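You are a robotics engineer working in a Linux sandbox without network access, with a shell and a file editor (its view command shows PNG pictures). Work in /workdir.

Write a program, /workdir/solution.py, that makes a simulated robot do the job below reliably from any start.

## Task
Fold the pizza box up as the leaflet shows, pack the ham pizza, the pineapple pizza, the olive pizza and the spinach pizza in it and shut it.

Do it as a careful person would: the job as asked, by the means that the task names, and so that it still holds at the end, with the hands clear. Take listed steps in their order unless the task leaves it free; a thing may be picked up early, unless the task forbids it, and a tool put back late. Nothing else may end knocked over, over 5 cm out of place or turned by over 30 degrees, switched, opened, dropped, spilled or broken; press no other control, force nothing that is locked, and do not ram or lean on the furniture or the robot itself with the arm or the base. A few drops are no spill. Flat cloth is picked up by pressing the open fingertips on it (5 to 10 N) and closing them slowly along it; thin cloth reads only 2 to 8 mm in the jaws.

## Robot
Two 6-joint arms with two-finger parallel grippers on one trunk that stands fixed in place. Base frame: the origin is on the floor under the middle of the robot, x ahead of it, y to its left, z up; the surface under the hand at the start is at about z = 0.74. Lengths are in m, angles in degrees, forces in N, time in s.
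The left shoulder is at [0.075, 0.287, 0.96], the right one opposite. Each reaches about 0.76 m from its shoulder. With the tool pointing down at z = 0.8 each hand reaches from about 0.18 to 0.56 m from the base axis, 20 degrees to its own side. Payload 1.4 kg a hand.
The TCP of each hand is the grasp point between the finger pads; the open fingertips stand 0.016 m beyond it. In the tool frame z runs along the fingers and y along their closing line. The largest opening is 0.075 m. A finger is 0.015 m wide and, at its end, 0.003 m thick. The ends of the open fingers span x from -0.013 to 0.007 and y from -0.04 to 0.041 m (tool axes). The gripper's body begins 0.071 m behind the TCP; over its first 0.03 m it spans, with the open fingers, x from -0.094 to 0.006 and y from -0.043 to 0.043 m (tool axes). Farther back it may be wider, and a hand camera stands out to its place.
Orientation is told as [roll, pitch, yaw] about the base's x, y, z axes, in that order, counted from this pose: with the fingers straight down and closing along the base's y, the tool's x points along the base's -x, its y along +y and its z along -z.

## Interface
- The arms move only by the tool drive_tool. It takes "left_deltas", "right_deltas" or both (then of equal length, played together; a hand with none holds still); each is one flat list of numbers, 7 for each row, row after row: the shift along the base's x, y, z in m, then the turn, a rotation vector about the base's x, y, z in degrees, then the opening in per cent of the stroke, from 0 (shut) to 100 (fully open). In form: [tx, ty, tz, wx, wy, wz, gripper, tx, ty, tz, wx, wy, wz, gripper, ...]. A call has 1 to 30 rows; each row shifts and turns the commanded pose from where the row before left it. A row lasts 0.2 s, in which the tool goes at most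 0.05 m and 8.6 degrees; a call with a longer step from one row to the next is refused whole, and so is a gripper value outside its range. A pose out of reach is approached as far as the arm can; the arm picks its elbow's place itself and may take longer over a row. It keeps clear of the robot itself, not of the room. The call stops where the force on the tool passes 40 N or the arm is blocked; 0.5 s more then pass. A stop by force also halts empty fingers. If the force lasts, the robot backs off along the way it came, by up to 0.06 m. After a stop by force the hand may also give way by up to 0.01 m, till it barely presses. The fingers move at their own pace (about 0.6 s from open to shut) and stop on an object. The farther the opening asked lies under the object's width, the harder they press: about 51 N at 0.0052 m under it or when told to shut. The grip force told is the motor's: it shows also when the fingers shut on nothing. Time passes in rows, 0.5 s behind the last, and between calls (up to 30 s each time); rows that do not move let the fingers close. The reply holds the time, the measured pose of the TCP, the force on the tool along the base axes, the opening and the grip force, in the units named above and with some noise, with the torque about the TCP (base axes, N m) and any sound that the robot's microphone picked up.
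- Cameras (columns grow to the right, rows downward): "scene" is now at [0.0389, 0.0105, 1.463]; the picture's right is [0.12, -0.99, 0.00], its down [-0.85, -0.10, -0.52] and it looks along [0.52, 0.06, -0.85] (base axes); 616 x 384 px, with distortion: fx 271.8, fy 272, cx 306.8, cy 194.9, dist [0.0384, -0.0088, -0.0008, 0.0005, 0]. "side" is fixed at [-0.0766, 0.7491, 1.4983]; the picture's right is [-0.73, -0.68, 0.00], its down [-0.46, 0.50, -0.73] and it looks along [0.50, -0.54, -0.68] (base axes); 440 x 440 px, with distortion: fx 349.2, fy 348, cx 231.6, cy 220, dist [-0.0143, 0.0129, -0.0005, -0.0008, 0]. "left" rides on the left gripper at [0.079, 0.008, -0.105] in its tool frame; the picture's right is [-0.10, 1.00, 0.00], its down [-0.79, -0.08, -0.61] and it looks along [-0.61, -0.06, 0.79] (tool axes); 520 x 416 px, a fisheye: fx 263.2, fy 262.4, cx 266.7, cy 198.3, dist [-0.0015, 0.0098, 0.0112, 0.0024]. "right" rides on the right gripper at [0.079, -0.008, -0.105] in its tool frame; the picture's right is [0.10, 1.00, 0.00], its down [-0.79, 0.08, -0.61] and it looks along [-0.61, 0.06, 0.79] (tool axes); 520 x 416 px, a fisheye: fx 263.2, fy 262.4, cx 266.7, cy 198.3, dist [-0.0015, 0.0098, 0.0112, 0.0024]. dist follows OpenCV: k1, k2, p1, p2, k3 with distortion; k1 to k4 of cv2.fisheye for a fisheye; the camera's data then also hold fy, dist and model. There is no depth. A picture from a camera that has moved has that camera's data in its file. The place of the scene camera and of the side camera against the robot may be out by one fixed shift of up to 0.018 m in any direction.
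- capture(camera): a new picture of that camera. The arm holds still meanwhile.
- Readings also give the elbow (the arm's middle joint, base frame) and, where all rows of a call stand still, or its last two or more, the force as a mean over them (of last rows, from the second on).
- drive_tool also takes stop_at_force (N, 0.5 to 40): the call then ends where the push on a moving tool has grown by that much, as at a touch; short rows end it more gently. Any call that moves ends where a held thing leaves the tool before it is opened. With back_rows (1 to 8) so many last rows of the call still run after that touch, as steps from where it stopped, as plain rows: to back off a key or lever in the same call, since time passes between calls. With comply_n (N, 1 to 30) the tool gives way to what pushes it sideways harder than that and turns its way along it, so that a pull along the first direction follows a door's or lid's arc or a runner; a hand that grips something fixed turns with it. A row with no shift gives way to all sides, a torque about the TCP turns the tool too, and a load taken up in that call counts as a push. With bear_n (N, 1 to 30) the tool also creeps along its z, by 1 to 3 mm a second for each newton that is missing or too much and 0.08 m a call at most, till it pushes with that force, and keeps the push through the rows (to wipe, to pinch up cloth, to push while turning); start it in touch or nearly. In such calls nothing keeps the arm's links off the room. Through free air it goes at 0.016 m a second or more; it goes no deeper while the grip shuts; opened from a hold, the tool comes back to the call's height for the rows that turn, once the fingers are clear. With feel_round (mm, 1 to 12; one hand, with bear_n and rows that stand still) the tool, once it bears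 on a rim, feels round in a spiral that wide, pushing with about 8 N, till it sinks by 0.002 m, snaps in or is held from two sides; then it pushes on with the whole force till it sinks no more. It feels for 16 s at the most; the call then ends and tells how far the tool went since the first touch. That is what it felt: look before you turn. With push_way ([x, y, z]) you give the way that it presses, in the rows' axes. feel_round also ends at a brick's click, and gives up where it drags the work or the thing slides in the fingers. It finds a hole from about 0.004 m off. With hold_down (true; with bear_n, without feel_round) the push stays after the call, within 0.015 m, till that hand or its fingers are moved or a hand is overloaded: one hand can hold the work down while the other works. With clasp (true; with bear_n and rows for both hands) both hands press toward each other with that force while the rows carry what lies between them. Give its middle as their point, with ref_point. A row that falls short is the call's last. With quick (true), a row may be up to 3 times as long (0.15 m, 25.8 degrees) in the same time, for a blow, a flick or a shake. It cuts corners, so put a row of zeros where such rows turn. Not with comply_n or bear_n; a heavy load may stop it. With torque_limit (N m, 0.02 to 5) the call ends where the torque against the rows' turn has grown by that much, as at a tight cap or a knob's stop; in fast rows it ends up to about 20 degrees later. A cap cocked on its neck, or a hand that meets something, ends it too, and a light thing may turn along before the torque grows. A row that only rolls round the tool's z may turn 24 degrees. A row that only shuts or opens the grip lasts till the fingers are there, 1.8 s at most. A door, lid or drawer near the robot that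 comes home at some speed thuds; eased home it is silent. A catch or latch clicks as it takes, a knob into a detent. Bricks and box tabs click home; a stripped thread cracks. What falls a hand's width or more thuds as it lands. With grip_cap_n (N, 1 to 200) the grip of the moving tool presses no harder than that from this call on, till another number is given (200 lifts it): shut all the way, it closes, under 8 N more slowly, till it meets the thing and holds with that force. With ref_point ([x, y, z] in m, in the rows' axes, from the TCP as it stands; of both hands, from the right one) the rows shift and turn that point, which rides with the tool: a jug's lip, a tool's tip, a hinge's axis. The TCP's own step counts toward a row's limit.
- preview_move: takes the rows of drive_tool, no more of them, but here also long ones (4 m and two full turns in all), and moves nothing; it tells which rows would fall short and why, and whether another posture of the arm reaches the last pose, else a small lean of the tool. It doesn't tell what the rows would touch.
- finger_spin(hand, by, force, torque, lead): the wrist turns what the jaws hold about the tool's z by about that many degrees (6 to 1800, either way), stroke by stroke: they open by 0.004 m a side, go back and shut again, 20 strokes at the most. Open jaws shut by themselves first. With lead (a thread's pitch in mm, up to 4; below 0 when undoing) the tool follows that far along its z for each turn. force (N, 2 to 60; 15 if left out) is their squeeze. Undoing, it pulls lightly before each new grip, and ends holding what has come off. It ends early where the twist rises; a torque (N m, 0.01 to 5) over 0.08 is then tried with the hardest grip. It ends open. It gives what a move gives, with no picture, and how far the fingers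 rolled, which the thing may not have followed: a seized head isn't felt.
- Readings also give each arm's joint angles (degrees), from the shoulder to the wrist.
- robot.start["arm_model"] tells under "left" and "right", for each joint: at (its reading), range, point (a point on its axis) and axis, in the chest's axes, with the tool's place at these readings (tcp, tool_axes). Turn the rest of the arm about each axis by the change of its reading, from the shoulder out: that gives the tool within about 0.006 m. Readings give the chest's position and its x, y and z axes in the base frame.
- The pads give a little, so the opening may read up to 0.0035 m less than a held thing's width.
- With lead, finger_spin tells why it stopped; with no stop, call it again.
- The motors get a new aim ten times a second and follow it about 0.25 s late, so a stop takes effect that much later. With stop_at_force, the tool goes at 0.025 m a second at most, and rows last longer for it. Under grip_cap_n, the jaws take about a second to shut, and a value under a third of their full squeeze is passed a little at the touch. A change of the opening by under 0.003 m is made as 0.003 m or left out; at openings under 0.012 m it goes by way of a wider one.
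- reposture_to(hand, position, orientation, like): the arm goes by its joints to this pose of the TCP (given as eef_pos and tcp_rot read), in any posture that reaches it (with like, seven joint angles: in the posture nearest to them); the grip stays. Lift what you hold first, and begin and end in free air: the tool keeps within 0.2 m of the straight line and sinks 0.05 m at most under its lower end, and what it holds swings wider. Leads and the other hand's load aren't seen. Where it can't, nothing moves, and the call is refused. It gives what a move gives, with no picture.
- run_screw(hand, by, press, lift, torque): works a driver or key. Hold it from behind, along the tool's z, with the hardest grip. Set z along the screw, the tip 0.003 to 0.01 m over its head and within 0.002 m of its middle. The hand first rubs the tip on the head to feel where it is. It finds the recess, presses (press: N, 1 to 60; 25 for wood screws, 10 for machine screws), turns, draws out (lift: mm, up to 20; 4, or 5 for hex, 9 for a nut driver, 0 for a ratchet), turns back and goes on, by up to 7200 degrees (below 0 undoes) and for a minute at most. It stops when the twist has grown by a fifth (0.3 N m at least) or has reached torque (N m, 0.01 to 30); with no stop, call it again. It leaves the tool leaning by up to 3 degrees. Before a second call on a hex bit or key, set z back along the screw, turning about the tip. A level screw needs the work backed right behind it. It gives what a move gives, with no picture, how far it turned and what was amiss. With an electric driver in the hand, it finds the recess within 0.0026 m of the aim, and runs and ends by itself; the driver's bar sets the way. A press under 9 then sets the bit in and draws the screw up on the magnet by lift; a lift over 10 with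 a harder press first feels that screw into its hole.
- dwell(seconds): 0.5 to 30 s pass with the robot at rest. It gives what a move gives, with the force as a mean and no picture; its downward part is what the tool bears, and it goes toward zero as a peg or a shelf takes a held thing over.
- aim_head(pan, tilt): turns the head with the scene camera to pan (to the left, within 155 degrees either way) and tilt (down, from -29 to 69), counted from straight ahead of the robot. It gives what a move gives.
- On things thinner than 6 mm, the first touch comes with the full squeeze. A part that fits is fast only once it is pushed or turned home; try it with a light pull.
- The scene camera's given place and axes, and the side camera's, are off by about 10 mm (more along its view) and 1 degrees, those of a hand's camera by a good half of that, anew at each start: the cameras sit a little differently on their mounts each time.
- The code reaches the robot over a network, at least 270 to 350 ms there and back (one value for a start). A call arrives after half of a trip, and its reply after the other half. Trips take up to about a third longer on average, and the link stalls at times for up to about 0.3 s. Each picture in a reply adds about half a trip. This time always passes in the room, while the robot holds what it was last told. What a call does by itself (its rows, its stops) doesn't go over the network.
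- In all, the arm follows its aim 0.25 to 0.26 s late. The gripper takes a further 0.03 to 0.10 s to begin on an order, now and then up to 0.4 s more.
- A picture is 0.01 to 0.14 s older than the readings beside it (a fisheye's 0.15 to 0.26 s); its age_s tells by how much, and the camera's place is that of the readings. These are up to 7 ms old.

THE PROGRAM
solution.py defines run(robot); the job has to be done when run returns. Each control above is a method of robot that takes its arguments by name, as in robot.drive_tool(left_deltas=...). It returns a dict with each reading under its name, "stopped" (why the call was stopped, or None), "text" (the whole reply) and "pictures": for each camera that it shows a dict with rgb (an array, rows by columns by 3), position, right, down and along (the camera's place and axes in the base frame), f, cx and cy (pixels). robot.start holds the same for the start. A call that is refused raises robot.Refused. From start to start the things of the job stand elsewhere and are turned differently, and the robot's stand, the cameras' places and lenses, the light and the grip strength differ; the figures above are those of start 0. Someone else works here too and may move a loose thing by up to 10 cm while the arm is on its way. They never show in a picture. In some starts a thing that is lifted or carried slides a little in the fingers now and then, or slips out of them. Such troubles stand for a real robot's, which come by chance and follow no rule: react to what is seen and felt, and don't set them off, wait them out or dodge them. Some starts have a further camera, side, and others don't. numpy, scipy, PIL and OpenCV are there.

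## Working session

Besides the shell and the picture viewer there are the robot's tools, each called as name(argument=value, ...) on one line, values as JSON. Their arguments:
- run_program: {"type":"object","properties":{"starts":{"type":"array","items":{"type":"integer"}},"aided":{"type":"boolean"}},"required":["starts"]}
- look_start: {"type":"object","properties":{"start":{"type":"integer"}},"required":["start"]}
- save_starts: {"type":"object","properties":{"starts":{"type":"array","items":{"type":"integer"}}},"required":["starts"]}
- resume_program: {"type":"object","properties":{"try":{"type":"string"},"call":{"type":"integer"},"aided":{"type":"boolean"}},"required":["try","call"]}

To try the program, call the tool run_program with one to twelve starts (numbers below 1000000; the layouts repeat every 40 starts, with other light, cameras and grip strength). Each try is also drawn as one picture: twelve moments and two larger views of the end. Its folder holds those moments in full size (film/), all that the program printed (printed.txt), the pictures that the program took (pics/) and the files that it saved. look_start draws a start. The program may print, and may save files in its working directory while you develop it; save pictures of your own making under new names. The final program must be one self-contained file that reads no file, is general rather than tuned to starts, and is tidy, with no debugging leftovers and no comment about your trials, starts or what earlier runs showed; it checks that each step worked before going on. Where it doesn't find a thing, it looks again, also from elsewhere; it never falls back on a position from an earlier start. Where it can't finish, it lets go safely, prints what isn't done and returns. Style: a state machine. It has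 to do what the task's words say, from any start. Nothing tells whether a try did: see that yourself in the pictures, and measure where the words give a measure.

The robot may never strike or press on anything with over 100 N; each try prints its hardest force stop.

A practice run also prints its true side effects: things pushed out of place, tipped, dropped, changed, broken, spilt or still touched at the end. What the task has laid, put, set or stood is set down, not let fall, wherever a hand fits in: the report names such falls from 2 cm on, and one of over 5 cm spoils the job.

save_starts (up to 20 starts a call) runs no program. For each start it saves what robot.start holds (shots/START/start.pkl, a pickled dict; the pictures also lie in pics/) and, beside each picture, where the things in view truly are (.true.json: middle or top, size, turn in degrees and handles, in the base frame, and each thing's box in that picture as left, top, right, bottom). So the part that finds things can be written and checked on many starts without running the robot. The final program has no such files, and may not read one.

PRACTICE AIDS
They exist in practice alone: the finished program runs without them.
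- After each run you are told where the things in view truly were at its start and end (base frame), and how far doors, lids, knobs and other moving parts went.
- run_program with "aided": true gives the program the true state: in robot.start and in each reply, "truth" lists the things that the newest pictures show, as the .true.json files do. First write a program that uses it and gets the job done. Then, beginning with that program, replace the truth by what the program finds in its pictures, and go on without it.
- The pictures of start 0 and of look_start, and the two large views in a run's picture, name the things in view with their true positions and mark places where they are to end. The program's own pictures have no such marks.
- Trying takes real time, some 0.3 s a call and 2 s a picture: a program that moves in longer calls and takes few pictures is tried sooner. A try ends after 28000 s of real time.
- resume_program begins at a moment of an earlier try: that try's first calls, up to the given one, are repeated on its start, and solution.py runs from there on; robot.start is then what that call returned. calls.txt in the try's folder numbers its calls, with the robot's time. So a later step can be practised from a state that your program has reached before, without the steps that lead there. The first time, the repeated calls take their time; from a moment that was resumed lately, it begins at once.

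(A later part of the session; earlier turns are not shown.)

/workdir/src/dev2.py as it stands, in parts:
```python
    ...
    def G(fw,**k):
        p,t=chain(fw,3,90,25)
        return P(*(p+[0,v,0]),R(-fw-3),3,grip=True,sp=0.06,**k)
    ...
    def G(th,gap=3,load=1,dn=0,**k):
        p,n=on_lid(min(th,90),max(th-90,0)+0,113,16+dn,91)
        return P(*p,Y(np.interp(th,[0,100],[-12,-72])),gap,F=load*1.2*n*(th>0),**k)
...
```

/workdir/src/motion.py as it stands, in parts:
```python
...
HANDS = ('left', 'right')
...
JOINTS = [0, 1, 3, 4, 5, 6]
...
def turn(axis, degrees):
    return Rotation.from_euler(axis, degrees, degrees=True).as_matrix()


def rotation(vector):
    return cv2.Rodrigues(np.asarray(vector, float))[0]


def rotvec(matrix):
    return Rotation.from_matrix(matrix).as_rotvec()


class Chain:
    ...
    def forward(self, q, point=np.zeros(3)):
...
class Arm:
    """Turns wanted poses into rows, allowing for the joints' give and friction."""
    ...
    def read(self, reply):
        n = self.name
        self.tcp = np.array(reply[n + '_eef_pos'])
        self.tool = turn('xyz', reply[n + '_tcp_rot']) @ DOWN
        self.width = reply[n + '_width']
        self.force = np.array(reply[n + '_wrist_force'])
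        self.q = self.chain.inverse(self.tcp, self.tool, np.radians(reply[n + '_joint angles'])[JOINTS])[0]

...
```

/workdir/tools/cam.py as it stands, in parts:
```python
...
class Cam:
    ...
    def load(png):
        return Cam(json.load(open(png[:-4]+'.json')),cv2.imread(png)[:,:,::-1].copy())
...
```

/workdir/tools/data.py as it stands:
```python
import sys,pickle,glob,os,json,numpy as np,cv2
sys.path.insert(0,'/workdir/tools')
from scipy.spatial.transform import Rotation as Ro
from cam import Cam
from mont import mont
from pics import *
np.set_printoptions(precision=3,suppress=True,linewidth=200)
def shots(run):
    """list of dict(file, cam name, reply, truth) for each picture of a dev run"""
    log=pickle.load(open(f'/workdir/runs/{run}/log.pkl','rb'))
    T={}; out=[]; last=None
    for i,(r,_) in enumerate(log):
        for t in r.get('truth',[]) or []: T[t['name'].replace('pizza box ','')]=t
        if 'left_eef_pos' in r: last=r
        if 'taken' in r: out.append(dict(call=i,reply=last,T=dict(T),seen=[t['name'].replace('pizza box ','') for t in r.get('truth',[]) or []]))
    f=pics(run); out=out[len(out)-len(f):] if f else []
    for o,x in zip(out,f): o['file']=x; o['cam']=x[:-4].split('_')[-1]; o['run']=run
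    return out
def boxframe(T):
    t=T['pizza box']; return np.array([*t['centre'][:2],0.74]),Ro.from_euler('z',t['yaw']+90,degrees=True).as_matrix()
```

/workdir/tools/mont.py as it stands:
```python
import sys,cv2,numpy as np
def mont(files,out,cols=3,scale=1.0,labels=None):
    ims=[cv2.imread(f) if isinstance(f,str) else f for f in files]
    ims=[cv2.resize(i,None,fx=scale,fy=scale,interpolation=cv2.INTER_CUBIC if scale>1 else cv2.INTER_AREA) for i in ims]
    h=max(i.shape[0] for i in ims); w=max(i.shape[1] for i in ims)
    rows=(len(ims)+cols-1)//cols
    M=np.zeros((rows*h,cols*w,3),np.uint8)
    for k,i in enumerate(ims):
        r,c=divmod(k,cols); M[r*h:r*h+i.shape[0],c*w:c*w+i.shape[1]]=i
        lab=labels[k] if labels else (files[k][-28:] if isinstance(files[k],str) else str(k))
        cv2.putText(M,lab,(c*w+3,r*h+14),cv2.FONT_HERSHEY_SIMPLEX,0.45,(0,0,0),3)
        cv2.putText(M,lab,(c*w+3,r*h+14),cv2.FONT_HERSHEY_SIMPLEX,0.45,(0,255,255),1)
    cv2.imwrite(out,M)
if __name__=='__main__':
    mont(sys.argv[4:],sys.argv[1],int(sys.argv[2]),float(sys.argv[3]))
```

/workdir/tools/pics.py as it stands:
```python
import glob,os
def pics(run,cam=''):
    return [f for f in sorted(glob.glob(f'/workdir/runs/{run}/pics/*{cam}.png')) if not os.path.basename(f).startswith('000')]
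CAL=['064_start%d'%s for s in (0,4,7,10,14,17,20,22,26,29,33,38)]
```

View /workdir/tmp/m.png

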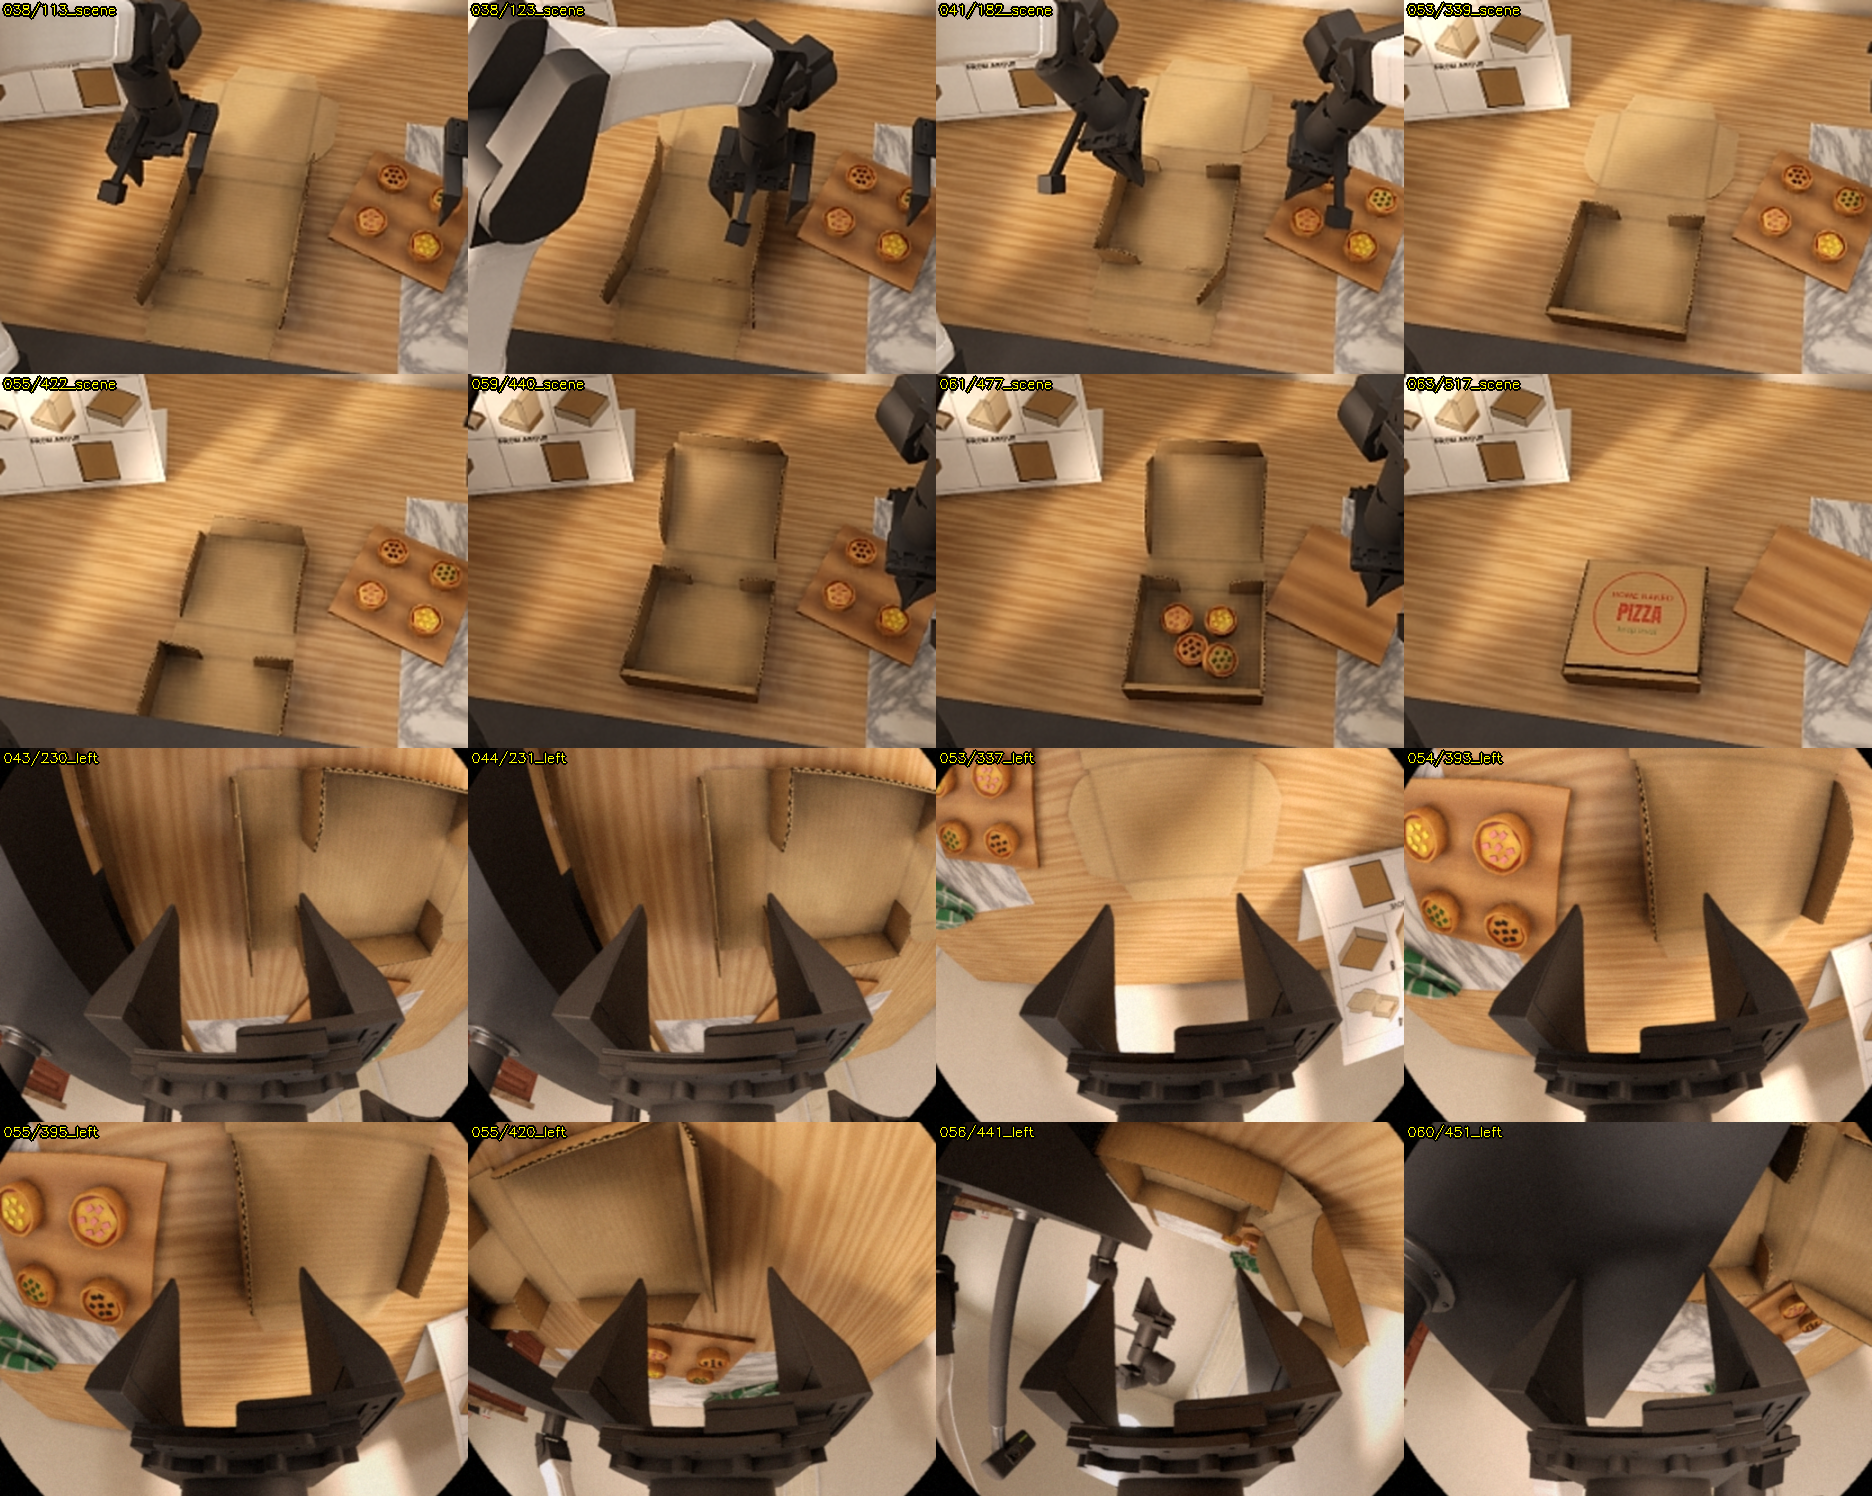

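```bash
cd /workdir; cat > tools/flatfit.py <<'E'
"""6-DoF fit of hand pictures to the flat blank (calibration analysis)."""
import sys; sys.path.insert(0,'/workdir/tools')
from data import *
from scipy.ndimage import map_coordinates
def segs():
    S=[]  # (p0,p1,kind,width)  kind 0 crease, 1 dark line, 2 outline (card on left of direction)
    for s in (1,-1):
        S+=[((-80,94*s),(80,94*s),0),((150,91*s),(295,91*s),0),((-86,100*s),(-86,136*s),0),((86,100*s),(86,136*s),0)]
        S+=[((-134,96*s),(-92,96*s),1),((92,96*s),(134,96*s),1),((-82.5,37*s),(-82.5,67*s),1)]
        o=[((-110,142),(-30,142)),((-30,142),(40,142)),((40,142),(110,142)),((192,129),(280,129)),((-185,90),(-150,90)),((343,0),(343,70)),((-189,0),(-189,30)),((287,123),(298,97))]
        for a,b in o:
            a=np.array(a,float)*[1,s]; b=np.array(b,float)*[1,s]
            n=np.array([-(b-a)[1],(b-a)[0]])
            if n@((a+b)/2-[np.clip((a+b)[0]/2,-150,280),0])<0: a,b=b,a
            S.append((a,b,2))
        S+=[((89,5*s),(89,85*s),0),((137,5*s),(137,85*s),0),((305,5*s),(305,80*s),0),((-140.5,5*s),(-140.5,85*s),0),((-89,0),(-89,28*s),0)]
    out=[]
    for a,b,k in S:
        a=np.array(a,float); b=np.array(b,float); L=np.linalg.norm(b-a); m=max(1,int(round(L/30)))
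        for i in range(m): out.append((a+(b-a)*i/m,a+(b-a)*(i+1)/m,k))
    return out
SEG=segs()
def gripmask(rgb):
    g=cv2.GaussianBlur(rgb.astype(np.float32),(0,0),1.5).mean(2)
    ref=np.percentile(g[:200,100:420],70)
    m=(g<0.48*ref).astype(np.uint8); m=cv2.morphologyEx(m,cv2.MORPH_OPEN,np.ones((7,7),np.uint8))
    return cv2.dilate(m,np.ones((13,13),np.uint8))>0
class Fit:
    def __init__(s,cam,o,R):
        s.c=cam; s.o,s.R=o,R; L=np.log(cv2.GaussianBlur(cam.rgb.astype(np.float32),(0,0),0.7)+4)
        s.Y=L.mean(2); s.C=L[...,0]-1.35*L[...,1]+0.35*L[...,2]; s.mask=gripmask(cam.rgb); s.p0=cam.p.copy(); s.R0=cam.R.copy(); s.x=np.zeros(6)
    def proj(s,P,x):
        s.c.p=s.p0+x[:3]/1000; s.c.R=s.R0@Ro.from_rotvec(np.radians(x[3:])).as_matrix().T
        return s.c.proj(s.o+np.concatenate([P,np.full(P.shape[:-1]+(1,),3.)],-1)@s.R.T/1000)
    def profiles(s,rng):
        off=np.arange(-rng-8,rng+8.01,0.5); out=[]
        from scipy.ndimage import gaussian_filter1d as G
        for a,b,k in SEG:
            t=(b-a)/np.linalg.norm(b-a); n=np.array([-t[1],t[0]])
            P=a+np.linspace(0.03,0.97,20)[:,None,None]*(b-a)+off[None,:,None]*n
            uv=s.proj(P,s.x); ok=(uv[...,0]>3)&(uv[...,0]<516)&(uv[...,1]>3)&(uv[...,1]<412)
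            uvc=np.clip(uv,0,[519,415]); ok&=~s.mask[uvc[...,1].astype(int),uvc[...,0].astype(int)]
            rows=ok.all(1)
            if rows.sum()<10: continue
            sc=np.linalg.norm(uv[10,-1]-uv[10,0])/(off[-1]-off[0])
            if sc<0.35: continue
            pr=map_coordinates(s.C if k==2 else s.Y,[uv[rows][...,1],uv[rows][...,0]],order=1).mean(0)
            r={0:lambda:G(pr,4,order=2)*16/0.006,1:lambda:G(pr,3,order=2)*9/0.02,2:lambda:G(pr,3,order=1)*3/0.006}[k]()
            out.append(((a+b)/2,n,off[16:-16],r[16:-16],k,sc))
        return out
    def jac(s,m,n):
        uv=s.proj(np.array([m,m+n,m+[n[1],-n[0]]]),s.x); A=np.linalg.inv((uv[1:]-uv[0]).T)[0]
        return np.array([A@(s.proj(m,s.x+0.01*e)-uv[0])/0.01 for e in np.eye(6)])
    def run(s,rng0=16):
        sig=np.array([10,10,10,3,3,3.]); rs=np.random.RandomState(0)
        for rng in (rng0,6,3,3):
            pr=s.profiles(rng)
            if len(pr)<6: return None
            J=np.array([s.jac(m,n) for m,n,*_ in pr]); off=pr[0][2]; Rr=np.clip(np.array([p[3] for p in pr]),-0.3,1.5)
            if rng>=6:
                from scipy.ndimage import gaussian_filter1d as G
                mu=np.zeros(6); cov=np.linalg.inv(np.diag(1/sig**2)+J.T@J/len(J)*6/rng**2*4)
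                for it in range(12):
                    d=rs.multivariate_normal(mu,cov,1500); idx=np.round((d@J.T+rng)*2).astype(int); inside=(idx>=0)&(idx<len(off))
                    sc=(G(Rr,max(0.5,4-it*0.5),axis=1)[np.arange(len(J)),np.clip(idx,0,len(off)-1)]*inside).sum(1)-0.15*(((d+s.x)/sig)**2).sum(1)
                    e=d[np.argsort(-sc)[:60]]; mu=e.mean(0); cov=0.7*np.cov(e.T)+0.3*cov
                s.x=s.x+mu
            else:
                Rf=np.array([p[3] for p in pr]); i=np.clip(Rf.argmax(1),1,len(off)-2); ar=np.arange(len(J))
                a,b,c=Rf[ar,i-1],Rf[ar,i],Rf[ar,i+1]; z=off[i]+0.5*np.clip(0.5*(a-c)/np.minimum(a-2*b+c,-1e-9),-1,1)
                w0=np.clip(b,0,1.5)*np.array([min(p[5],1)**2*(1 if p[4]!=2 else 0.6) for p in pr])/0.6**2; d=np.zeros(6)
                for it in range(8):
                    r=z-J@d; w=w0/(1+(r/0.8)**2); H=J.T@(w[:,None]*J)+np.diag(1/sig**2)
                    d=np.linalg.solve(H,J.T@(w*z)-s.x/sig**2)
                s.x=s.x+d; s.H=H; s.res=[(p[0],p[1],p[4],rr,ww) for p,rr,ww in zip(pr,z-J@d,w0)]; s.q=np.mean((np.abs(z-J@d)<1)&(b>0.4)); s.n=len(J)
        s.proj(np.zeros(2),s.x); return s.x
if __name__=='__main__':
    out=[]
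    for run in CAL:
        for k,s in enumerate(shots(run)):
            if s['cam']=='scene' or k in (1,2) or k>24: continue
            o,R=boxframe(s['T']); f=Fit(Cam.load(s['file']),o,R); x=f.run()
            if x is None: continue
            out.append(dict(run=run,k=k,cam=s['cam'],file=s['file'],x=x,H=f.H,q=f.q,n=f.n,res=f.res,reply={a:b for a,b in s['reply'].items() if a not in('truth','text')},o=o,R=R,p0=f.p0,R0=f.R0,T=s['T']['pizza box']))
            if run in CAL[:2]: print(run,k,s['cam'],x.round(1),f.n,'%.2f'%f.q,np.sqrt(np.diag(np.linalg.inv(f.H))).round(1))
    pickle.dump(out,open('/workdir/tmp/flatfit.pkl','wb'))
E
time python3 tools/flatfit.py
```

```text
064_start0 3 left [-0.1 -3.5 -1.9 -0.3 -0.4  0.8] 69 0.68 [0.8 1.3 0.6 0.2 0.1 0.1]
064_start0 4 left [-0.9 -3.6 -1.5 -0.4 -0.1  0.4] 60 0.65 [0.5 0.6 0.5 0.2 0.1 0.1]
064_start0 5 left [-3.2 -5.2  3.6  0.9 -0.2  0.4] 48 0.65 [0.9 0.7 0.5 0.2 0.1 0.1]
064_start0 6 left [ 0.4 -3.7 -1.5 -0.8  0.2  0. ] 49 0.69 [0.5 0.9 0.7 0.2 0.1 0.1]
064_start0 7 left [-3.1 -2.1 -2.1 -0.1 -1.   0.8] 54 0.65 [0.8 0.8 0.6 0.2 0.1 0.1]
064_start0 8 left [ 0.4 -5.1 -1.4  0.2 -0.7  0.4] 61 0.64 [0.8 0.8 0.6 0.2 0.2 0.1]
064_start0 9 left [-0.7 -5.5 -7.   1.5 -2.2  0.5] 46 0.80 [1.  1.8 0.5 0.3 0.2 0.1]
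064_start0 10 left [ 0.1 -3.5 -2.5  0.8 -1.5  0.7] 41 0.85 [0.7 0.8 0.6 0.2 0.2 0.1]
064_start0 11 left [ 0.7 -1.3 -6.6  0.7 -1.8  0.5] 37 0.86 [1.  0.8 0.6 0.2 0.2 0.1]
064_start0 12 left [-0.4  0.9 -6.8  0.2 -2.7 -0.1] 42 0.88 [0.7 1.  0.6 0.2 0.2 0.1]
064_start0 13 left [-1.4 -5.9 -3.7  1.1 -1.2  0.8] 40 0.80 [0.8 1.  0.6 0.2 0.2 0.1]
064_start0 14 left [ 0.6  1.5 -3.3  0.1 -1.5 -0. ] 34 0.85 [0.6 2.  0.5 0.4 0.1 0.2]
064_start0 15 left [-3.3 -3.8 -7.2  2.2 -2.   0.3] 55 0.69 [0.8 1.1 0.6 0.2 0.2 0.1]
064_start0 16 left [-3.8  1.9 -2.1  1.8 -1.1  0.3] 62 0.56 [0.6 0.8 0.4 0.2 0.1 0.1]
064_start0 17 right [ -7.2   1.1 -15.6   1.4  -1.5  -1.4] 79 0.65 [0.8 0.8 0.8 0.2 0.1 0.1]
064_start0 18 right [ -6.5   3.3 -15.8   1.4  -1.   -1.1] 52 0.60 [0.6 0.4 0.5 0.2 0.1 0.1]
064_start0 19 right [  2.6   2.  -11.5   1.4   0.3  -1.1] 58 0.52 [1.2 0.6 0.5 0.2 0.2 0.1]
064_start0 20 right [ -3.3   4.5 -16.7   0.9  -1.5  -0.6] 52 0.71 [0.7 0.6 0.6 0.1 0.1 0.1]
064_start0 21 right [ -6.3   6.8 -16.    0.3  -1.9  -1.2] 44 0.86 [0.7 0.6 0.6 0.2 0.1 0.1]
064_start0 22 right [ -4.9   3.9 -10.2   0.7  -0.6  -0.9] 50 0.58 [1.2 0.7 0.9 0.2 0.2 0.2]
064_start0 23 right [-6.1  4.9 -8.6  0.4 -0.7 -0.7] 41 0.71 [1.1 0.8 0.8 0.2 0.2 0.2]
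064_start0 24 right [ -1.    5.1 -13.5   1.4  -1.2  -0.7] 60 0.58 [0.9 0.7 0.8 0.2 0.2 0.1]
064_start4 3 left [ 4.3 -9.5  4.5  2.9 -0.3  1.2] 69 0.61 [0.9 1.6 0.7 0.3 0.1 0.1]
064_start4 4 left [ 2.9 -8.7  4.9  3.5  0.7  1.2] 59 0.61 [0.6 0.6 0.5 0.2 0.1 0.1]
064_start4 5 left [ 4.1 -2.3  0.3  2.6 -0.2  1.3] 48 0.71 [0.7 0.6 0.6 0.2 0.1 0.1]
064_start4 6 left [-0.7 -7.4  1.4  2.2  0.4  1.7] 53 0.68 [0.6 0.8 0.6 0.2 0.1 0.1]
064_start4 7 left [ 0.6 -1.4  0.1  2.  -1.   1.4] 48 0.62 [0.9 0.9 0.7 0.2 0.2 0.1]
064_start4 8 left [  6.2 -11.7   6.5   4.4   0.3   1.1] 50 0.64 [0.8 0.8 0.6 0.2 0.1 0.1]
064_start4 9 left [  9.4 -20.2  -4.3   3.9  -0.6   1.2] 43 0.42 [3.3 3.1 2.1 0.4 0.7 0.2]
064_start4 10 left [ 8.2 -4.8 -0.2  4.1  0.3  1.4] 37 0.89 [0.7 0.8 0.6 0.2 0.2 0.1]
064_start4 11 left [ 8.6 -0.9 -5.2  4.  -1.3  1.2] 36 0.89 [1.  0.9 0.6 0.2 0.2 0.1]
064_start4 12 left [ 6.7 -3.2 -8.9  0.  -2.7 -2.4] 34 0.38 [1.7 5.7 3.  0.8 0.5 0.5]
064_start4 13 left [ 7.1 -6.4 -2.6  4.3  1.   1.8] 37 0.97 [0.8 1.1 0.6 0.3 0.2 0.1]
064_start4 14 left [ 7.9 -4.6 -0.7  4.3 -0.2  2.2] 40 0.82 [0.6 1.5 0.4 0.3 0.1 0.1]
064_start4 15 left [ -0.9 -14.3  -6.1   0.3  -0.   -2.4] 55 0.29 [1.7 2.3 0.9 0.4 0.3 0.2]
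064_start4 16 left [ 0.1 -4.9 -5.6  1.1  0.2 -0.7] 54 0.33 [0.7 2.  0.6 0.3 0.1 0.2]
064_start4 17 right [  9.3 -10.5   3.3  -1.8   0.7   2.2] 70 0.59 [0.9 0.9 0.9 0.2 0.1 0.1]
064_start4 18 right [  9.1 -10.9   0.7  -1.6   0.9   2.3] 54 0.59 [0.6 0.5 0.6 0.2 0.1 0.1]
064_start4 19 right [  6.9 -13.3   5.1  -2.1   1.4   2.1] 61 0.62 [0.5 0.6 0.5 0.2 0.1 0.1]
064_start4 20 right [  2.4 -11.3   2.5  -1.6   1.2   3. ] 54 0.80 [0.6 0.7 0.7 0.2 0.1 0.1]
064_start4 21 right [-2.  -7.9 -1.7 -1.2  0.3  2.5] 44 0.80 [0.8 0.7 0.7 0.2 0.1 0.1]
064_start4 22 right [21.5  3.6 -6.7 -0.9  1.8  2. ] 45 0.27 [1.5 1.9 1.4 0.4 0.2 0.3]
064_start4 23 right [14.2 -6.9 -7.1 -0.9  1.2  1.8] 42 0.57 [0.7 1.1 1.2 0.3 0.2 0.1]
064_start4 24 right [  1.  -10.4   4.9  -2.4   1.5   2.6] 64 0.58 [0.8 0.6 0.6 0.1 0.1 0.1]
real	1m51.083s
user	1m36.622s
sys	0m1.130s
```

```bash
cd /workdir; python3 - <<'E'
import pickle,numpy as np,collections
D=pickle.load(open('tmp/flatfit.pkl','rb'))
acc=collections.defaultdict(list)
for d in D:
    if d['q']<0.55: continue
    for m,n,k,r,w in d['res']:
        if w>0.5: acc[(k,round(m[0]),round(abs(m[1])))].append(r*n*[1,np.sign(m[1])])
for k in sorted(acc):
    a=np.array(acc[k]); print(k,len(a),np.median(a,0).round(1),(1.48*np.median(np.abs(a-np.median(a,0)),0)).round(1))
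E
```

```text
(0, -140, 18) 200 [1. 0.] [2.6 0. ]
(0, -140, 45) 192 [0.7 0. ] [2.4 0. ]
(0, -140, 72) 183 [0.6 0. ] [2.6 0. ]
(0, -89, 14) 319 [-0.3  0. ] [0.7 0. ]
(0, -86, 118) 252 [0.2 0. ] [0.7 0. ]
(0, -64, 94) 315 [ 0. -0.] [0.  0.3]
(0, -32, 94) 352 [ 0. -0.] [0.  0.3]
(0, 0, 94) 375 [ 0. -0.] [0.  0.4]
(0, 32, 94) 373 [ 0.  -0.1] [0.  0.3]
(0, 64, 94) 359 [0.  0.1] [0.  0.4]
(0, 86, 118) 333 [-0.4  0. ] [0.5 0. ]
(0, 89, 18) 354 [-0.1  0. ] [0.4 0. ]
(0, 89, 45) 357 [0. 0.] [0.6 0. ]
(0, 89, 72) 355 [-0.  0.] [0.4 0. ]
(0, 137, 18) 329 [0.3 0. ] [0.3 0. ]
(0, 137, 45) 322 [0.1 0. ] [0.4 0. ]
(0, 137, 72) 313 [0.5 0. ] [0.6 0. ]
(0, 164, 91) 284 [ 0.  -0.8] [0.  0.5]
(0, 194, 91) 271 [ 0.  -0.7] [0.  0.5]
(0, 222, 91) 262 [ 0.  -0.6] [0.  0.4]
(0, 252, 91) 241 [ 0.  -0.5] [0.  0.4]
(0, 280, 91) 214 [ 0.  -0.3] [0.  0.5]
(0, 305, 24) 152 [-0.4  0. ] [0.6 0. ]
(0, 305, 61) 138 [-0.1  0. ] [0.7 0. ]
(1, -113, 96) 220 [0.  0.3] [0.  0.6]
(1, -82, 52) 314 [-0.3  0. ] [0.9 0. ]
(1, 113, 96) 312 [0.  0.1] [0.  0.5]
(2, -189, 15) 50 [-1.6  0. ] [2. 0.]
(2, -168, 90) 100 [ 0.  -0.2] [0.  0.5]
(2, -97, 142) 153 [ 0.  -1.7] [0.  0.6]
(2, -70, 142) 193 [0.  0.2] [0.  0.4]
(2, -43, 142) 233 [0.  0.2] [0.  0.4]
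(2, -12, 142) 262 [0.  0.3] [0.  0.4]
(2, 22, 142) 276 [0.  0.3] [0.  0.4]
(2, 58, 142) 265 [0.  0.4] [0.  0.5]
(2, 92, 142) 250 [ 0.  -1.1] [0.  0.7]
(2, 207, 129) 199 [0. 1.] [0. 1.]
(2, 236, 129) 183 [0.  1.2] [0.  1.1]
(2, 265, 129) 155 [0.  1.4] [0.  1.3]
(2, 292, 110) 48 [-1.3 -0.6] [0.8 0.3]
(2, 343, 18) 31 [2.8 0. ] [0.3 0. ]
(2, 343, 52) 23 [2.6 0. ] [0.5 0. ]
```

```bash
cd /workdir; cat > tools/mosaic.py <<'E'
import sys; sys.path.insert(0,'tools')
from flatfit import *
D=pickle.load(open('tmp/flatfit.pkl','rb'))
u=np.arange(-205,360,1/3); v=np.arange(155,-5,-1/3); P=np.stack(np.meshgrid(u,v),-1)
acc=np.zeros(P.shape[:2]+(2,)); W=np.zeros(P.shape[:2])
n=0
for d in D:
    if d['q']<0.6 or d['k'] not in (3,4,5,6,8,14,17,18,19,24): continue
    f=Fit(Cam.load(d['file']),d['o'],d['R']); n+=1
    for s in (1,-1):
        uv=f.proj(P*[1,s],d['x']).astype(np.float32)
        g=lambda im:cv2.remap(im.astype(np.float32),uv[...,0],uv[...,1],cv2.INTER_LINEAR)
        sc=np.linalg.norm(np.gradient(uv,axis=0),axis=-1)*np.linalg.norm(np.gradient(uv,axis=1),axis=-1)*9
        w=cv2.erode((g(~f.mask)>0.99).astype(np.uint8),np.ones((15,15),np.uint8))*sc**2
        w=w*cv2.GaussianBlur((w>0).astype(np.float32),(0,0),10)**4
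        acc+=np.stack([g(f.Y-cv2.GaussianBlur(f.Y,(0,0),12)),g(f.C-cv2.GaussianBlur(f.C,(0,0),15))],-1)*w[...,None]; W+=w
acc/=W[...,None]+1e-9; print(n)
ims=[]
for k,gn in ((0,900),(1,3500)):
    im=cv2.cvtColor(np.clip(128+acc[...,k]*gn,0,255).astype(np.uint8),cv2.COLOR_GRAY2BGR)
    for x in range(-200,360,10):
        X=int(round((x+205)*3)); 
        for y in range(0,160,10): cv2.circle(im,(X,int((155-y)*3)),1 if (x%50 or y%50) else 2,(0,0,255),-1)
        if x%50==0: cv2.putText(im,str(x),(X,12),0,0.4,(255,0,0))
    ims.append(im)
cv2.imwrite('tmp/m.png',np.vstack(ims))
E
time python3 tools/mosaic.py
```

```text
90
real	1m20.087s
user	0m51.907s
sys	0m6.606s
```

View /workdir/tmp/m.png

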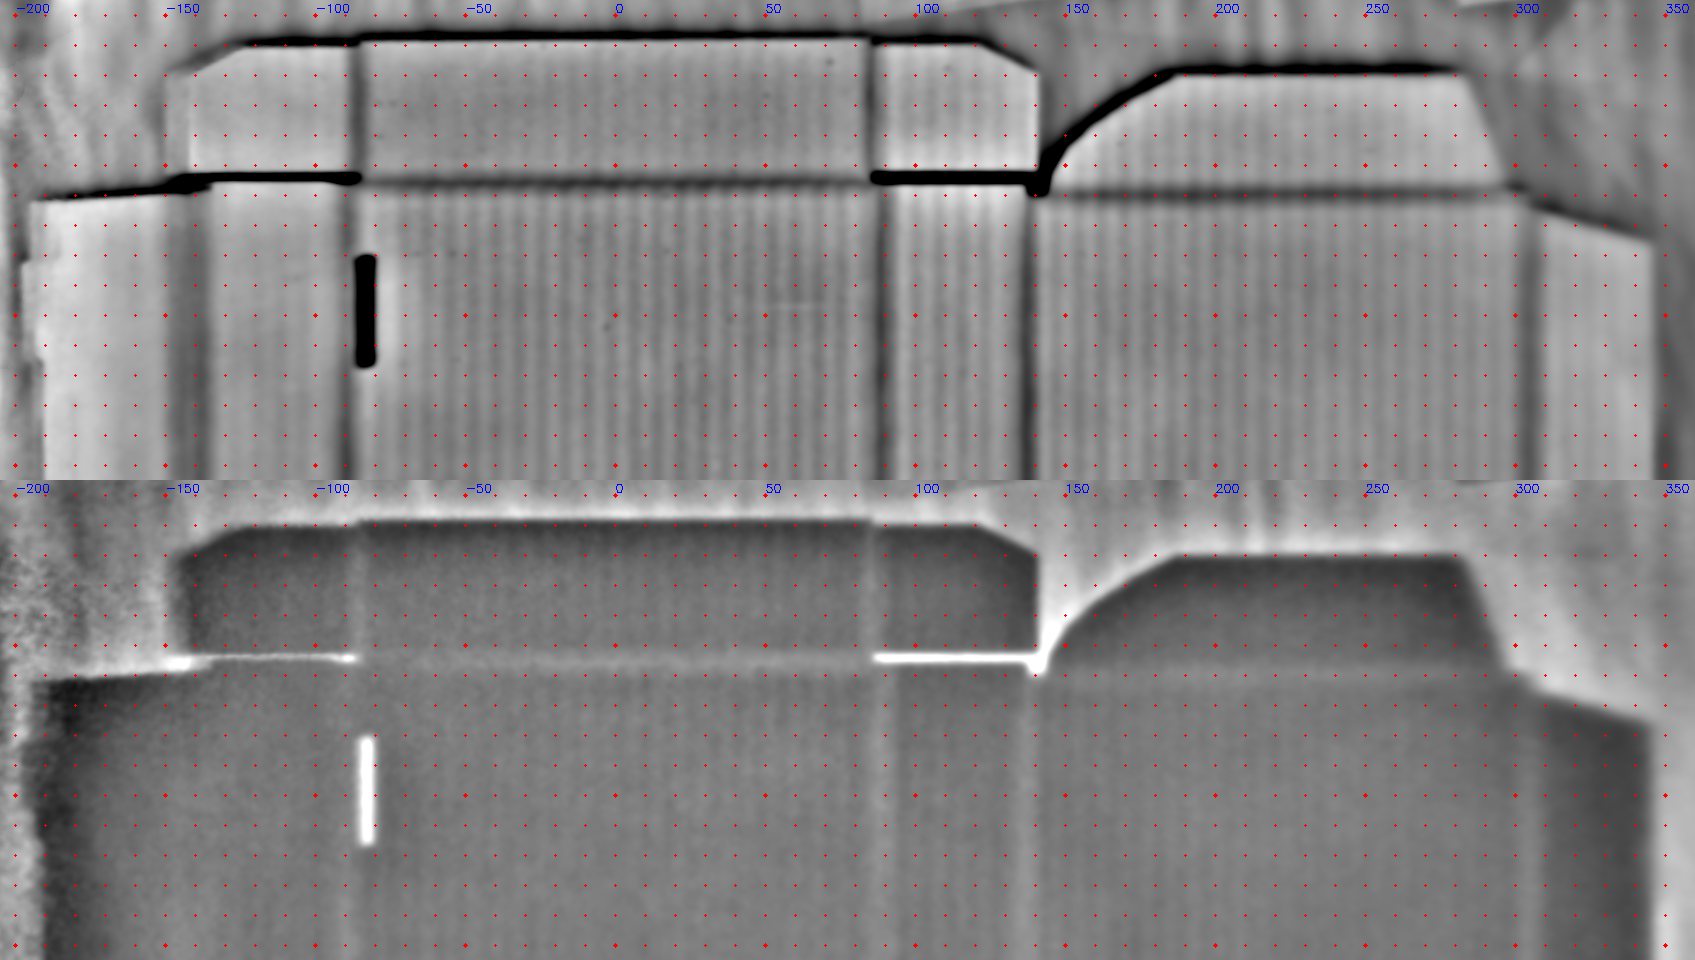

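```bash
cd /workdir
cat > tools/kinfit.py <<'E'
import sys; sys.path.insert(0,'tools')
from data import *
exec(open('src/motion.py').read())
from scipy.optimize import least_squares
D=pickle.load(open('tmp/flatfit.pkl','rb'))
def prep(run,cam):
    st=pickle.load(open(f'runs/{run}/log.pkl','rb'))[0][0]
    a=Arm(cam,st); out=[]
    for d in D:
        if d['run']!=run or d['cam']!=cam or d['q']<0.55: continue
        a.read(d['reply']); q=a.q.copy()
        Rc=d['R0'].T; mount=(a.tool.T@(d['p0']-a.tcp),a.tool.T@Rc)
        H=d['H']; C=np.linalg.inv(H)+np.diag([.3,.3,.3,.05,.05,.05])**2
        out.append(dict(q=q,mount=mount,p=d['p0']+d['x'][:3]/1000,R=rotation(np.radians(d['x'][3:]))@Rc,W=np.linalg.cholesky(np.linalg.inv(C)).T,o=d['o'],k=d['k'],qr=np.radians(d['reply'][cam+'_joint angles'])[JOINTS],tcp=a.tcp,tool=a.tool))
    return a.chain,out
def res(x,ch,V,raw=False):
    out=[]
    for v in V:
        p,R,J=ch.forward(v['q']+np.radians(x[:6]))
        pc=p+R@(v['mount'][0]+x[6:9]/1000); Rc=R@rotation(np.radians(x[9:12]))@v['mount'][1]
        Rb=turn('z',x[14]); pt=v['o']+Rb@(v['p']-v['o'])+np.r_[x[12:14],0]/1000; Rt=Rb@v['R']
        e=np.r_[1000*(pt-pc),np.degrees(rotvec(Rt@Rc.T))]
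        out.append(e if raw else v['W']@e)
    if raw: return np.array(out)
    return np.r_[np.concatenate(out),x/np.array([3]*6+[4]*3+[.6]*3+[.3,.3,.3])]
if __name__=='__main__':
  for cam in HANDS:
    for run in CAL:
        ch,V=prep(run,cam)
        if len(V)<4: continue
        r=least_squares(res,np.zeros(15),args=(ch,V),loss='soft_l1')
        e=res(r.x,ch,V,True); e0=res(np.zeros(15),ch,V,True)
        print(run[9:],cam,len(V),'dq',r.x[:6].round(1),'m',r.x[6:12].round(1),'rms',np.sqrt((e**2).mean(0)).round(1),'was',np.sqrt((e0**2).mean(0)).round(1))
  ch,V=prep(CAL[1],'left')
  print([ (v['mount'][0]*1000).round(1) for v in V[:4]]); print(np.degrees([v['q']-v['qr'] for v in V]).round(1))
E
time python3 tools/kinfit.py
```

```text
0 left 14 dq [ 0.5 -0.2  0.9 -0.9  1.   1. ] m [-2.2  1.9  1.   0.4 -1.1 -0.2] rms [1.3 2.9 2.1 0.5 0.4 0.3] was [1.9 3.7 4.3 1.  1.4 0.5]
4 left 10 dq [ 0.6  1.4 -0.7  1.5  3.   1.4] m [-6.6  2.  -3.1 -0.1 -0.7 -0.1] rms [1.4 3.9 2.6 0.7 0.4 0.3] was [5.8 6.7 3.5 3.5 0.7 1.5]
7 left 14 dq [ 1.2 -1.4  2.  -2.6  0.5 -1.6] m [ 1.6 -3.4 -9.2  0.3 -0.   0.2] rms [0.9 2.8 1.9 0.6 0.2 0.3] was [5.7 5.9 6.  0.5 2.  1.1]
10 left 13 dq [-0.3  0.6  0.4  2.7 -0.3 -0.8] m [-7.   4.6  2.5  0.3  0.5 -0.2] rms [1.5 3.  2.2 0.5 0.2 0.3] was [12.2  6.4  4.2  1.8  3.8  0.5]
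14 left 14 dq [-0.1 -0.   1.2 -0.8  0.8  0.9] m [  0.7  -1.3 -10.3  -0.   -0.    0. ] rms [1.2 1.6 1.2 0.4 0.2 0.3] was [3.3 3.3 5.8 1.  0.4 0.8]
17 left 14 dq [ 0.2  0.3 -0.4  0.2 -0.1 -1.7] m [-0.6 -0.7  2.5  0.1 -0.1  0.1] rms [1.6 2.5 1.3 0.5 0.4 0.2] was [3.9 2.3 3.  0.5 0.6 2. ]
20 left 14 dq [ 0.1 -1.1  1.9 -2.3  0.5  1.8] m [-3.  -2.5  0.2 -0.  -0.8  0. ] rms [2.  2.5 2.6 0.6 0.6 0.3] was [5.5 6.3 4.5 1.  2.  2.2]
22 left 10 dq [-0.5 -2.1  3.7 -6.6 -2.   2.4] m [ 8.9 -2.5 -8.6 -0.8 -0.4  0.1] rms [4.6 3.2 1.6 1.1 1.3 0.4] was [15.  10.2  5.9  2.6  4.6  2.9]
26 left 13 dq [ 0.7  0.6 -0.8  2.1  1.6  1.1] m [ 10.9   2.7 -13.8   0.2   0.2  -0.2] rms [1.6 3.  2.1 0.5 0.4 0.3] was [ 7.3  8.  16.1  2.1  1.7  0.9]
29 left 7 dq [-1.2  2.4 -2.6  4.3  1.2 -0.1] m [ 5.6  1.7 -2.1  0.3 -0.3 -0.1] rms [2.1 2.5 1.7 0.5 0.2 0.3] was [5.2 7.8 6.1 3.3 2.9 0.2]
33 left 13 dq [ 1.2 -2.3  3.6 -5.   1.2  1.5] m [ 3.   2.8 -7.5 -0.2  0.  -0.1] rms [7.3 1.7 3.3 0.4 0.6 0.2] was [11.6  3.5  6.   0.8  4.   0.7]
38 left 12 dq [ 1.3 -2.1  3.3 -5.1  1.2  0.7] m [ 3.6  0.7 -6.3  0.6 -0.  -0.1] rms [1.9 1.  1.2 0.2 0.4 0.4] was [9.4 5.  5.2 0.7 3.8 0.4]
0 right 7 dq [ 0.7  0.   1.4 -2.4  0.7  0.7] m [ 1.6 -0.1  7.5 -0.  -0.7  0. ] rms [1.9 1.8 1.5 0.3 0.3 0.3] was [ 5.5  4.5 14.1  1.   1.3  1. ]
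4 right 7 dq [-0.3  1.1 -1.   1.7  0.9 -1. ] m [ 6.5 -0.3 -4.4 -0.4  0.2 -0. ] rms [1.7 2.1 3.4 0.6 0.5 0.4] was [ 7.8 10.4  4.2  1.7  1.1  2.4]
7 right 7 dq [-0.7  0.5  0.9  0.1 -0.1  1.9] m [  0.6  -0.8 -10.4   0.4   0.2   0.1] rms [1.5 1.4 1.7 0.3 0.1 0.3] was [2.5 8.  5.  1.3 1.4 2.3]
10 right 8 dq [ 1.   0.1  1.2 -1.9  2.1 -2.4] m [-1.3  1.7  5.1 -0.4  0.2 -0.2] rms [1.6 1.2 1.5 0.2 0.3 0.4] was [ 2.9  4.9 10.2  1.   2.5  2.9]
14 right 8 dq [-0.5 -0.4  0.9 -0.6 -0.7  0.4] m [11.2 -5.6 -1.3 -0.3 -0.4  0.2] rms [1.5 1.1 3.8 0.5 0.2 0.4] was [ 7.5 11.7  4.7  1.   0.6  1. ]
20 right 6 dq [ 1.   0.   0.1 -0.5  1.7 -0.4] m [  2.9  -0.4 -10.9  -0.6   0.1  -0. ] rms [2.6 1.3 1.6 0.3 0.2 0.4] was [2.4 2.2 9.9 0.8 1.3 1.3]
22 right 8 dq [ 0.  -0.5  1.5 -0.9  0.3 -3.2] m [-2.3 -2.7  4.4 -0.3 -0.3  0. ] rms [1.4 1.8 4.5 0.6 0.4 0.4] was [6.7 6.6 5.8 0.6 0.8 3.1]
33 right 8 dq [-0.4 -0.3  2.  -1.7 -1.  -2.9] m [ 3.1  0.1 -5.5 -0.1  0.3 -0.1] rms [1.8 1.  2.5 0.4 0.3 0.3] was [3.6 8.2 2.6 0.5 0.5 2.5]
38 right 8 dq [ 0.5 -0.9  2.2 -2.9  0.7  3.3] m [ 2.6  4.9 -3.2 -0.1  0.2 -0.1] rms [2.8 1.9 2.8 0.4 0.4 0.3] was [14.2  8.8  3.9  1.3  0.8  3.3]
[array([  78.2,    8.5, -104.6]), array([  78.1,    8.4, -104.5]), array([  78.3,    8.6, -104.1]), array([  77.8,    8.7, -104.1])]
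[[-0.1  0.   0.   0.  -0.   0. ]
 [-0.   0.  -0.1  0.   0.1 -0. ]
 [ 0.   0.  -0.1  0.   0.1  0. ]
 [-0.  -0.  -0.  -0.1 -0.   0. ]
 [-0.  -0.  -0.1  0.   0.1  0. ]
 [-0.1 -0.   0.1  0.  -0.   0.1]
 [ 0.  -0.  -0.   0.1  0.1  0.1]
 [ 0.   0.1 -0.1  0.2 -0.   0. ]
 [-0.   0.  -0.   0.1 -0.1  0. ]
 [-0.1 -0.  -0.1  0.   0.  -0.1]]
real	0m30.105s
user	0m29.963s
sys	0m0.143s
```

```bash
cd /workdir; python3 - <<'E'
import sys; sys.path.insert(0,'tools')
from data import *
for run in CAL:
    log=pickle.load(open(f'runs/{run}/log.pkl','rb')); T={}; ev=[]
    for i,(r,_) in enumerate(log):
        for t in r.get('truth',[]) or []:
            n=t['name']
            if 'centre' not in t or (n.startswith('pizza box ')): continue
            if n in T and np.linalg.norm(np.array(t['centre'])-T[n])>0.003: ev.append((i,n,(1000*(np.array(t['centre'])-T[n])).round()))
            T[n]=np.array(t['centre'])
    print(run,T['pizza box'][2],ev[:5])
print(T.keys())
E
python3 tools/lay.py 2>&1 | head -45
```

```text
064_start0 0.741 []
064_start4 0.741 []
064_start7 0.741 []
064_start10 0.741 []
064_start14 0.741 []
064_start17 0.741 []
064_start20 0.741 [(37, 'pineapple pizza', array([ 1., -1., -3.]))]
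064_start22 0.741 []
064_start26 0.741 []
064_start29 0.741 []
064_start33 0.741 []
064_start38 0.741 [(54, 'pineapple pizza', array([46., 34., 87.])), (56, 'pineapple pizza', array([-28., -56., -87.]))]
dict_keys(['pizza box', 'ham pizza', 'pineapple pizza', 'olive pizza', 'spinach pizza', 'napkin', 'small beech board'])
0 [0.373, 0.142] -2.0 board [ 0.44 -0.12] 4 ymax -0.00 gap 0.001  || 1 [0.412, 0.193] -12.0 board [ 0.47 -0.1 ] 4 ymax 0.00 gap 0.014 
2 [0.351, 0.068] 4.0 board [ 0.44 -0.19] 4 ymax -0.08 gap 0.021  || 3 [0.411, 0.162] -8.0 board [ 0.53 -0.15] 4 ymax -0.05 gap 0.043 
4 [0.371, 0.069] -8.0 board [ 0.42 -0.23] 4 ymax -0.13 gap 0.051  || 5 [0.323, 0.174] -9.0 board [ 0.36 -0.13] 4 ymax -0.02 gap 0.052 
6 [0.351, 0.187] -5.0 board [ 0.39 -0.1 ] 4 ymax 0.01 gap 0.025  || 7 [0.293, 0.25] -6.0 board [ 0.46 -0.08] 4 ymax 0.06 gap 0.033 
8 [0.388, 0.05] 8.0 board [ 0.45 -0.22] 4 ymax -0.09 gap 0.017  || 9 [0.292, 0.205] -14.0 board [ 0.45 -0.13] 4 ymax -0.03 gap 0.027 
10 [0.345, 0.14] -27.0 board [ 0.35 -0.21] 4 ymax -0.11 gap 0.041  || 11 [0.374, 0.179] -16.0 board [ 0.39 -0.17] 4 ymax -0.07 gap 0.067 
12 [0.364, 0.24] 4.0 board [ 0.44 -0.05] 4 ymax 0.04 gap 0.057  || 13 [0.342, 0.167] -10.0 board [ 0.38 -0.1 ] 4 ymax 0.02 gap 0.009 
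14 [0.369, 0.044] 19.0 board [ 0.4  -0.23] 4 ymax -0.11 gap 0.031  || 15 [0.431, 0.226] 7.0 board [ 0.41 -0.09] 4 ymax 0.01 gap 0.077 
16 [0.41, 0.139] 2.0 board [ 0.54 -0.14] 4 ymax -0.03 gap 0.026  || 17 [0.33, 0.206] 4.0 board [ 0.36 -0.06] 4 ymax 0.04 gap 0.019 
18 [0.393, 0.075] -2.0 board [ 0.44 -0.2 ] 4 ymax -0.10 gap 0.032  || 19 [0.441, 0.204] 3.0 board [ 0.49 -0.13] 4 ymax -0.01 gap 0.079 
20 [0.394, 0.307] -8.0 board [ 0.48 -0.03] 4 ymax 0.08 gap 0.062  || 21 [0.322, 0.116] -8.0 board [ 0.42 -0.16] 4 ymax -0.03 gap -0.014 
22 [0.36, 0.225] 6.0 board [ 0.4  -0.04] 4 ymax 0.05 gap 0.027  || 23 [0.298, 0.182] 2.0 board [ 0.37 -0.08] 4 ymax 0.02 gap 0.020 
24 [0.331, 0.151] -17.0 board [ 0.47 -0.17] 4 ymax -0.04 gap 0.007  || 25 [0.383, 0.164] -2.0 board [ 0.5  -0.14] 4 ymax -0.02 gap 0.036 
26 [0.379, 0.2] -16.0 board [ 0.53 -0.14] 4 ymax -0.03 gap 0.019  || 27 [0.392, 0.043] 12.0 board [ 0.46 -0.21] 4 ymax -0.09 gap 0.011 
28 [0.43, 0.242] -12.0 board [ 0.47 -0.05] 4 ymax 0.06 gap 0.041  || 29 [0.302, 0.081] 24.0 board [ 0.36 -0.21] 4 ymax -0.12 gap 0.025 
30 [0.286, 0.196] -21.0 board [ 0.36 -0.14] 4 ymax -0.03 gap 0.014  || 31 [0.362, 0.171] -5.0 board [ 0.46 -0.12] 4 ymax 0.00 gap 0.022 
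32 [0.34, 0.173] -16.0 board [ 0.42 -0.14] 4 ymax -0.02 gap 0.003  || 33 [0.349, 0.211] 0.0 board [ 0.36 -0.07] 4 ymax 0.03 gap 0.043 
34 [0.409, 0.198] -2.0 board [ 0.47 -0.07] 4 ymax 0.05 gap 0.008  || 35 [0.368, 0.163] -9.0 board [ 0.43 -0.18] 4 ymax -0.07 gap 0.063 
36 [0.351, 0.16] -8.0 board [ 0.43 -0.09] 4 ymax 0.01 gap -0.004  || 37 [0.376, 0.083] -9.0 board [ 0.42 -0.19] 4 ymax -0.08 gap 0.003 
38 [0.353, 0.233] -15.0 board [ 0.5  -0.08] 4 ymax 0.03 gap 0.025  || 39 [0.296, 0.154] 13.0 board [ 0.31 -0.15] 4 ymax -0.05 gap 0.042 
```

```bash
cd /workdir; python3 - <<'E'
import sys; sys.path.insert(0,'tools')
from data import *
ims=[]
for run,k in (('064_start0',11),('064_start0',21),('064_start17',11),('064_start17',21)):
    s=shots(run)[k]; im=cv2.imread(s['file']); im=cv2.resize(im[130:],None,fx=1.8,fy=1.8,interpolation=cv2.INTER_CUBIC)
    im=(255*(im/255.)**0.7).astype(np.uint8)
    for x in range(0,520,20):
        for y in range(140,416,20): cv2.circle(im,(int((x+.5)*1.8),int((y-130+.5)*1.8)),2 if x%100==0 and y%100==0 else 1,(0,0,255),-1)
    ims.append(im)
mont(ims,'tmp/m.png',2,1)
E
```

```text
(no output)
```

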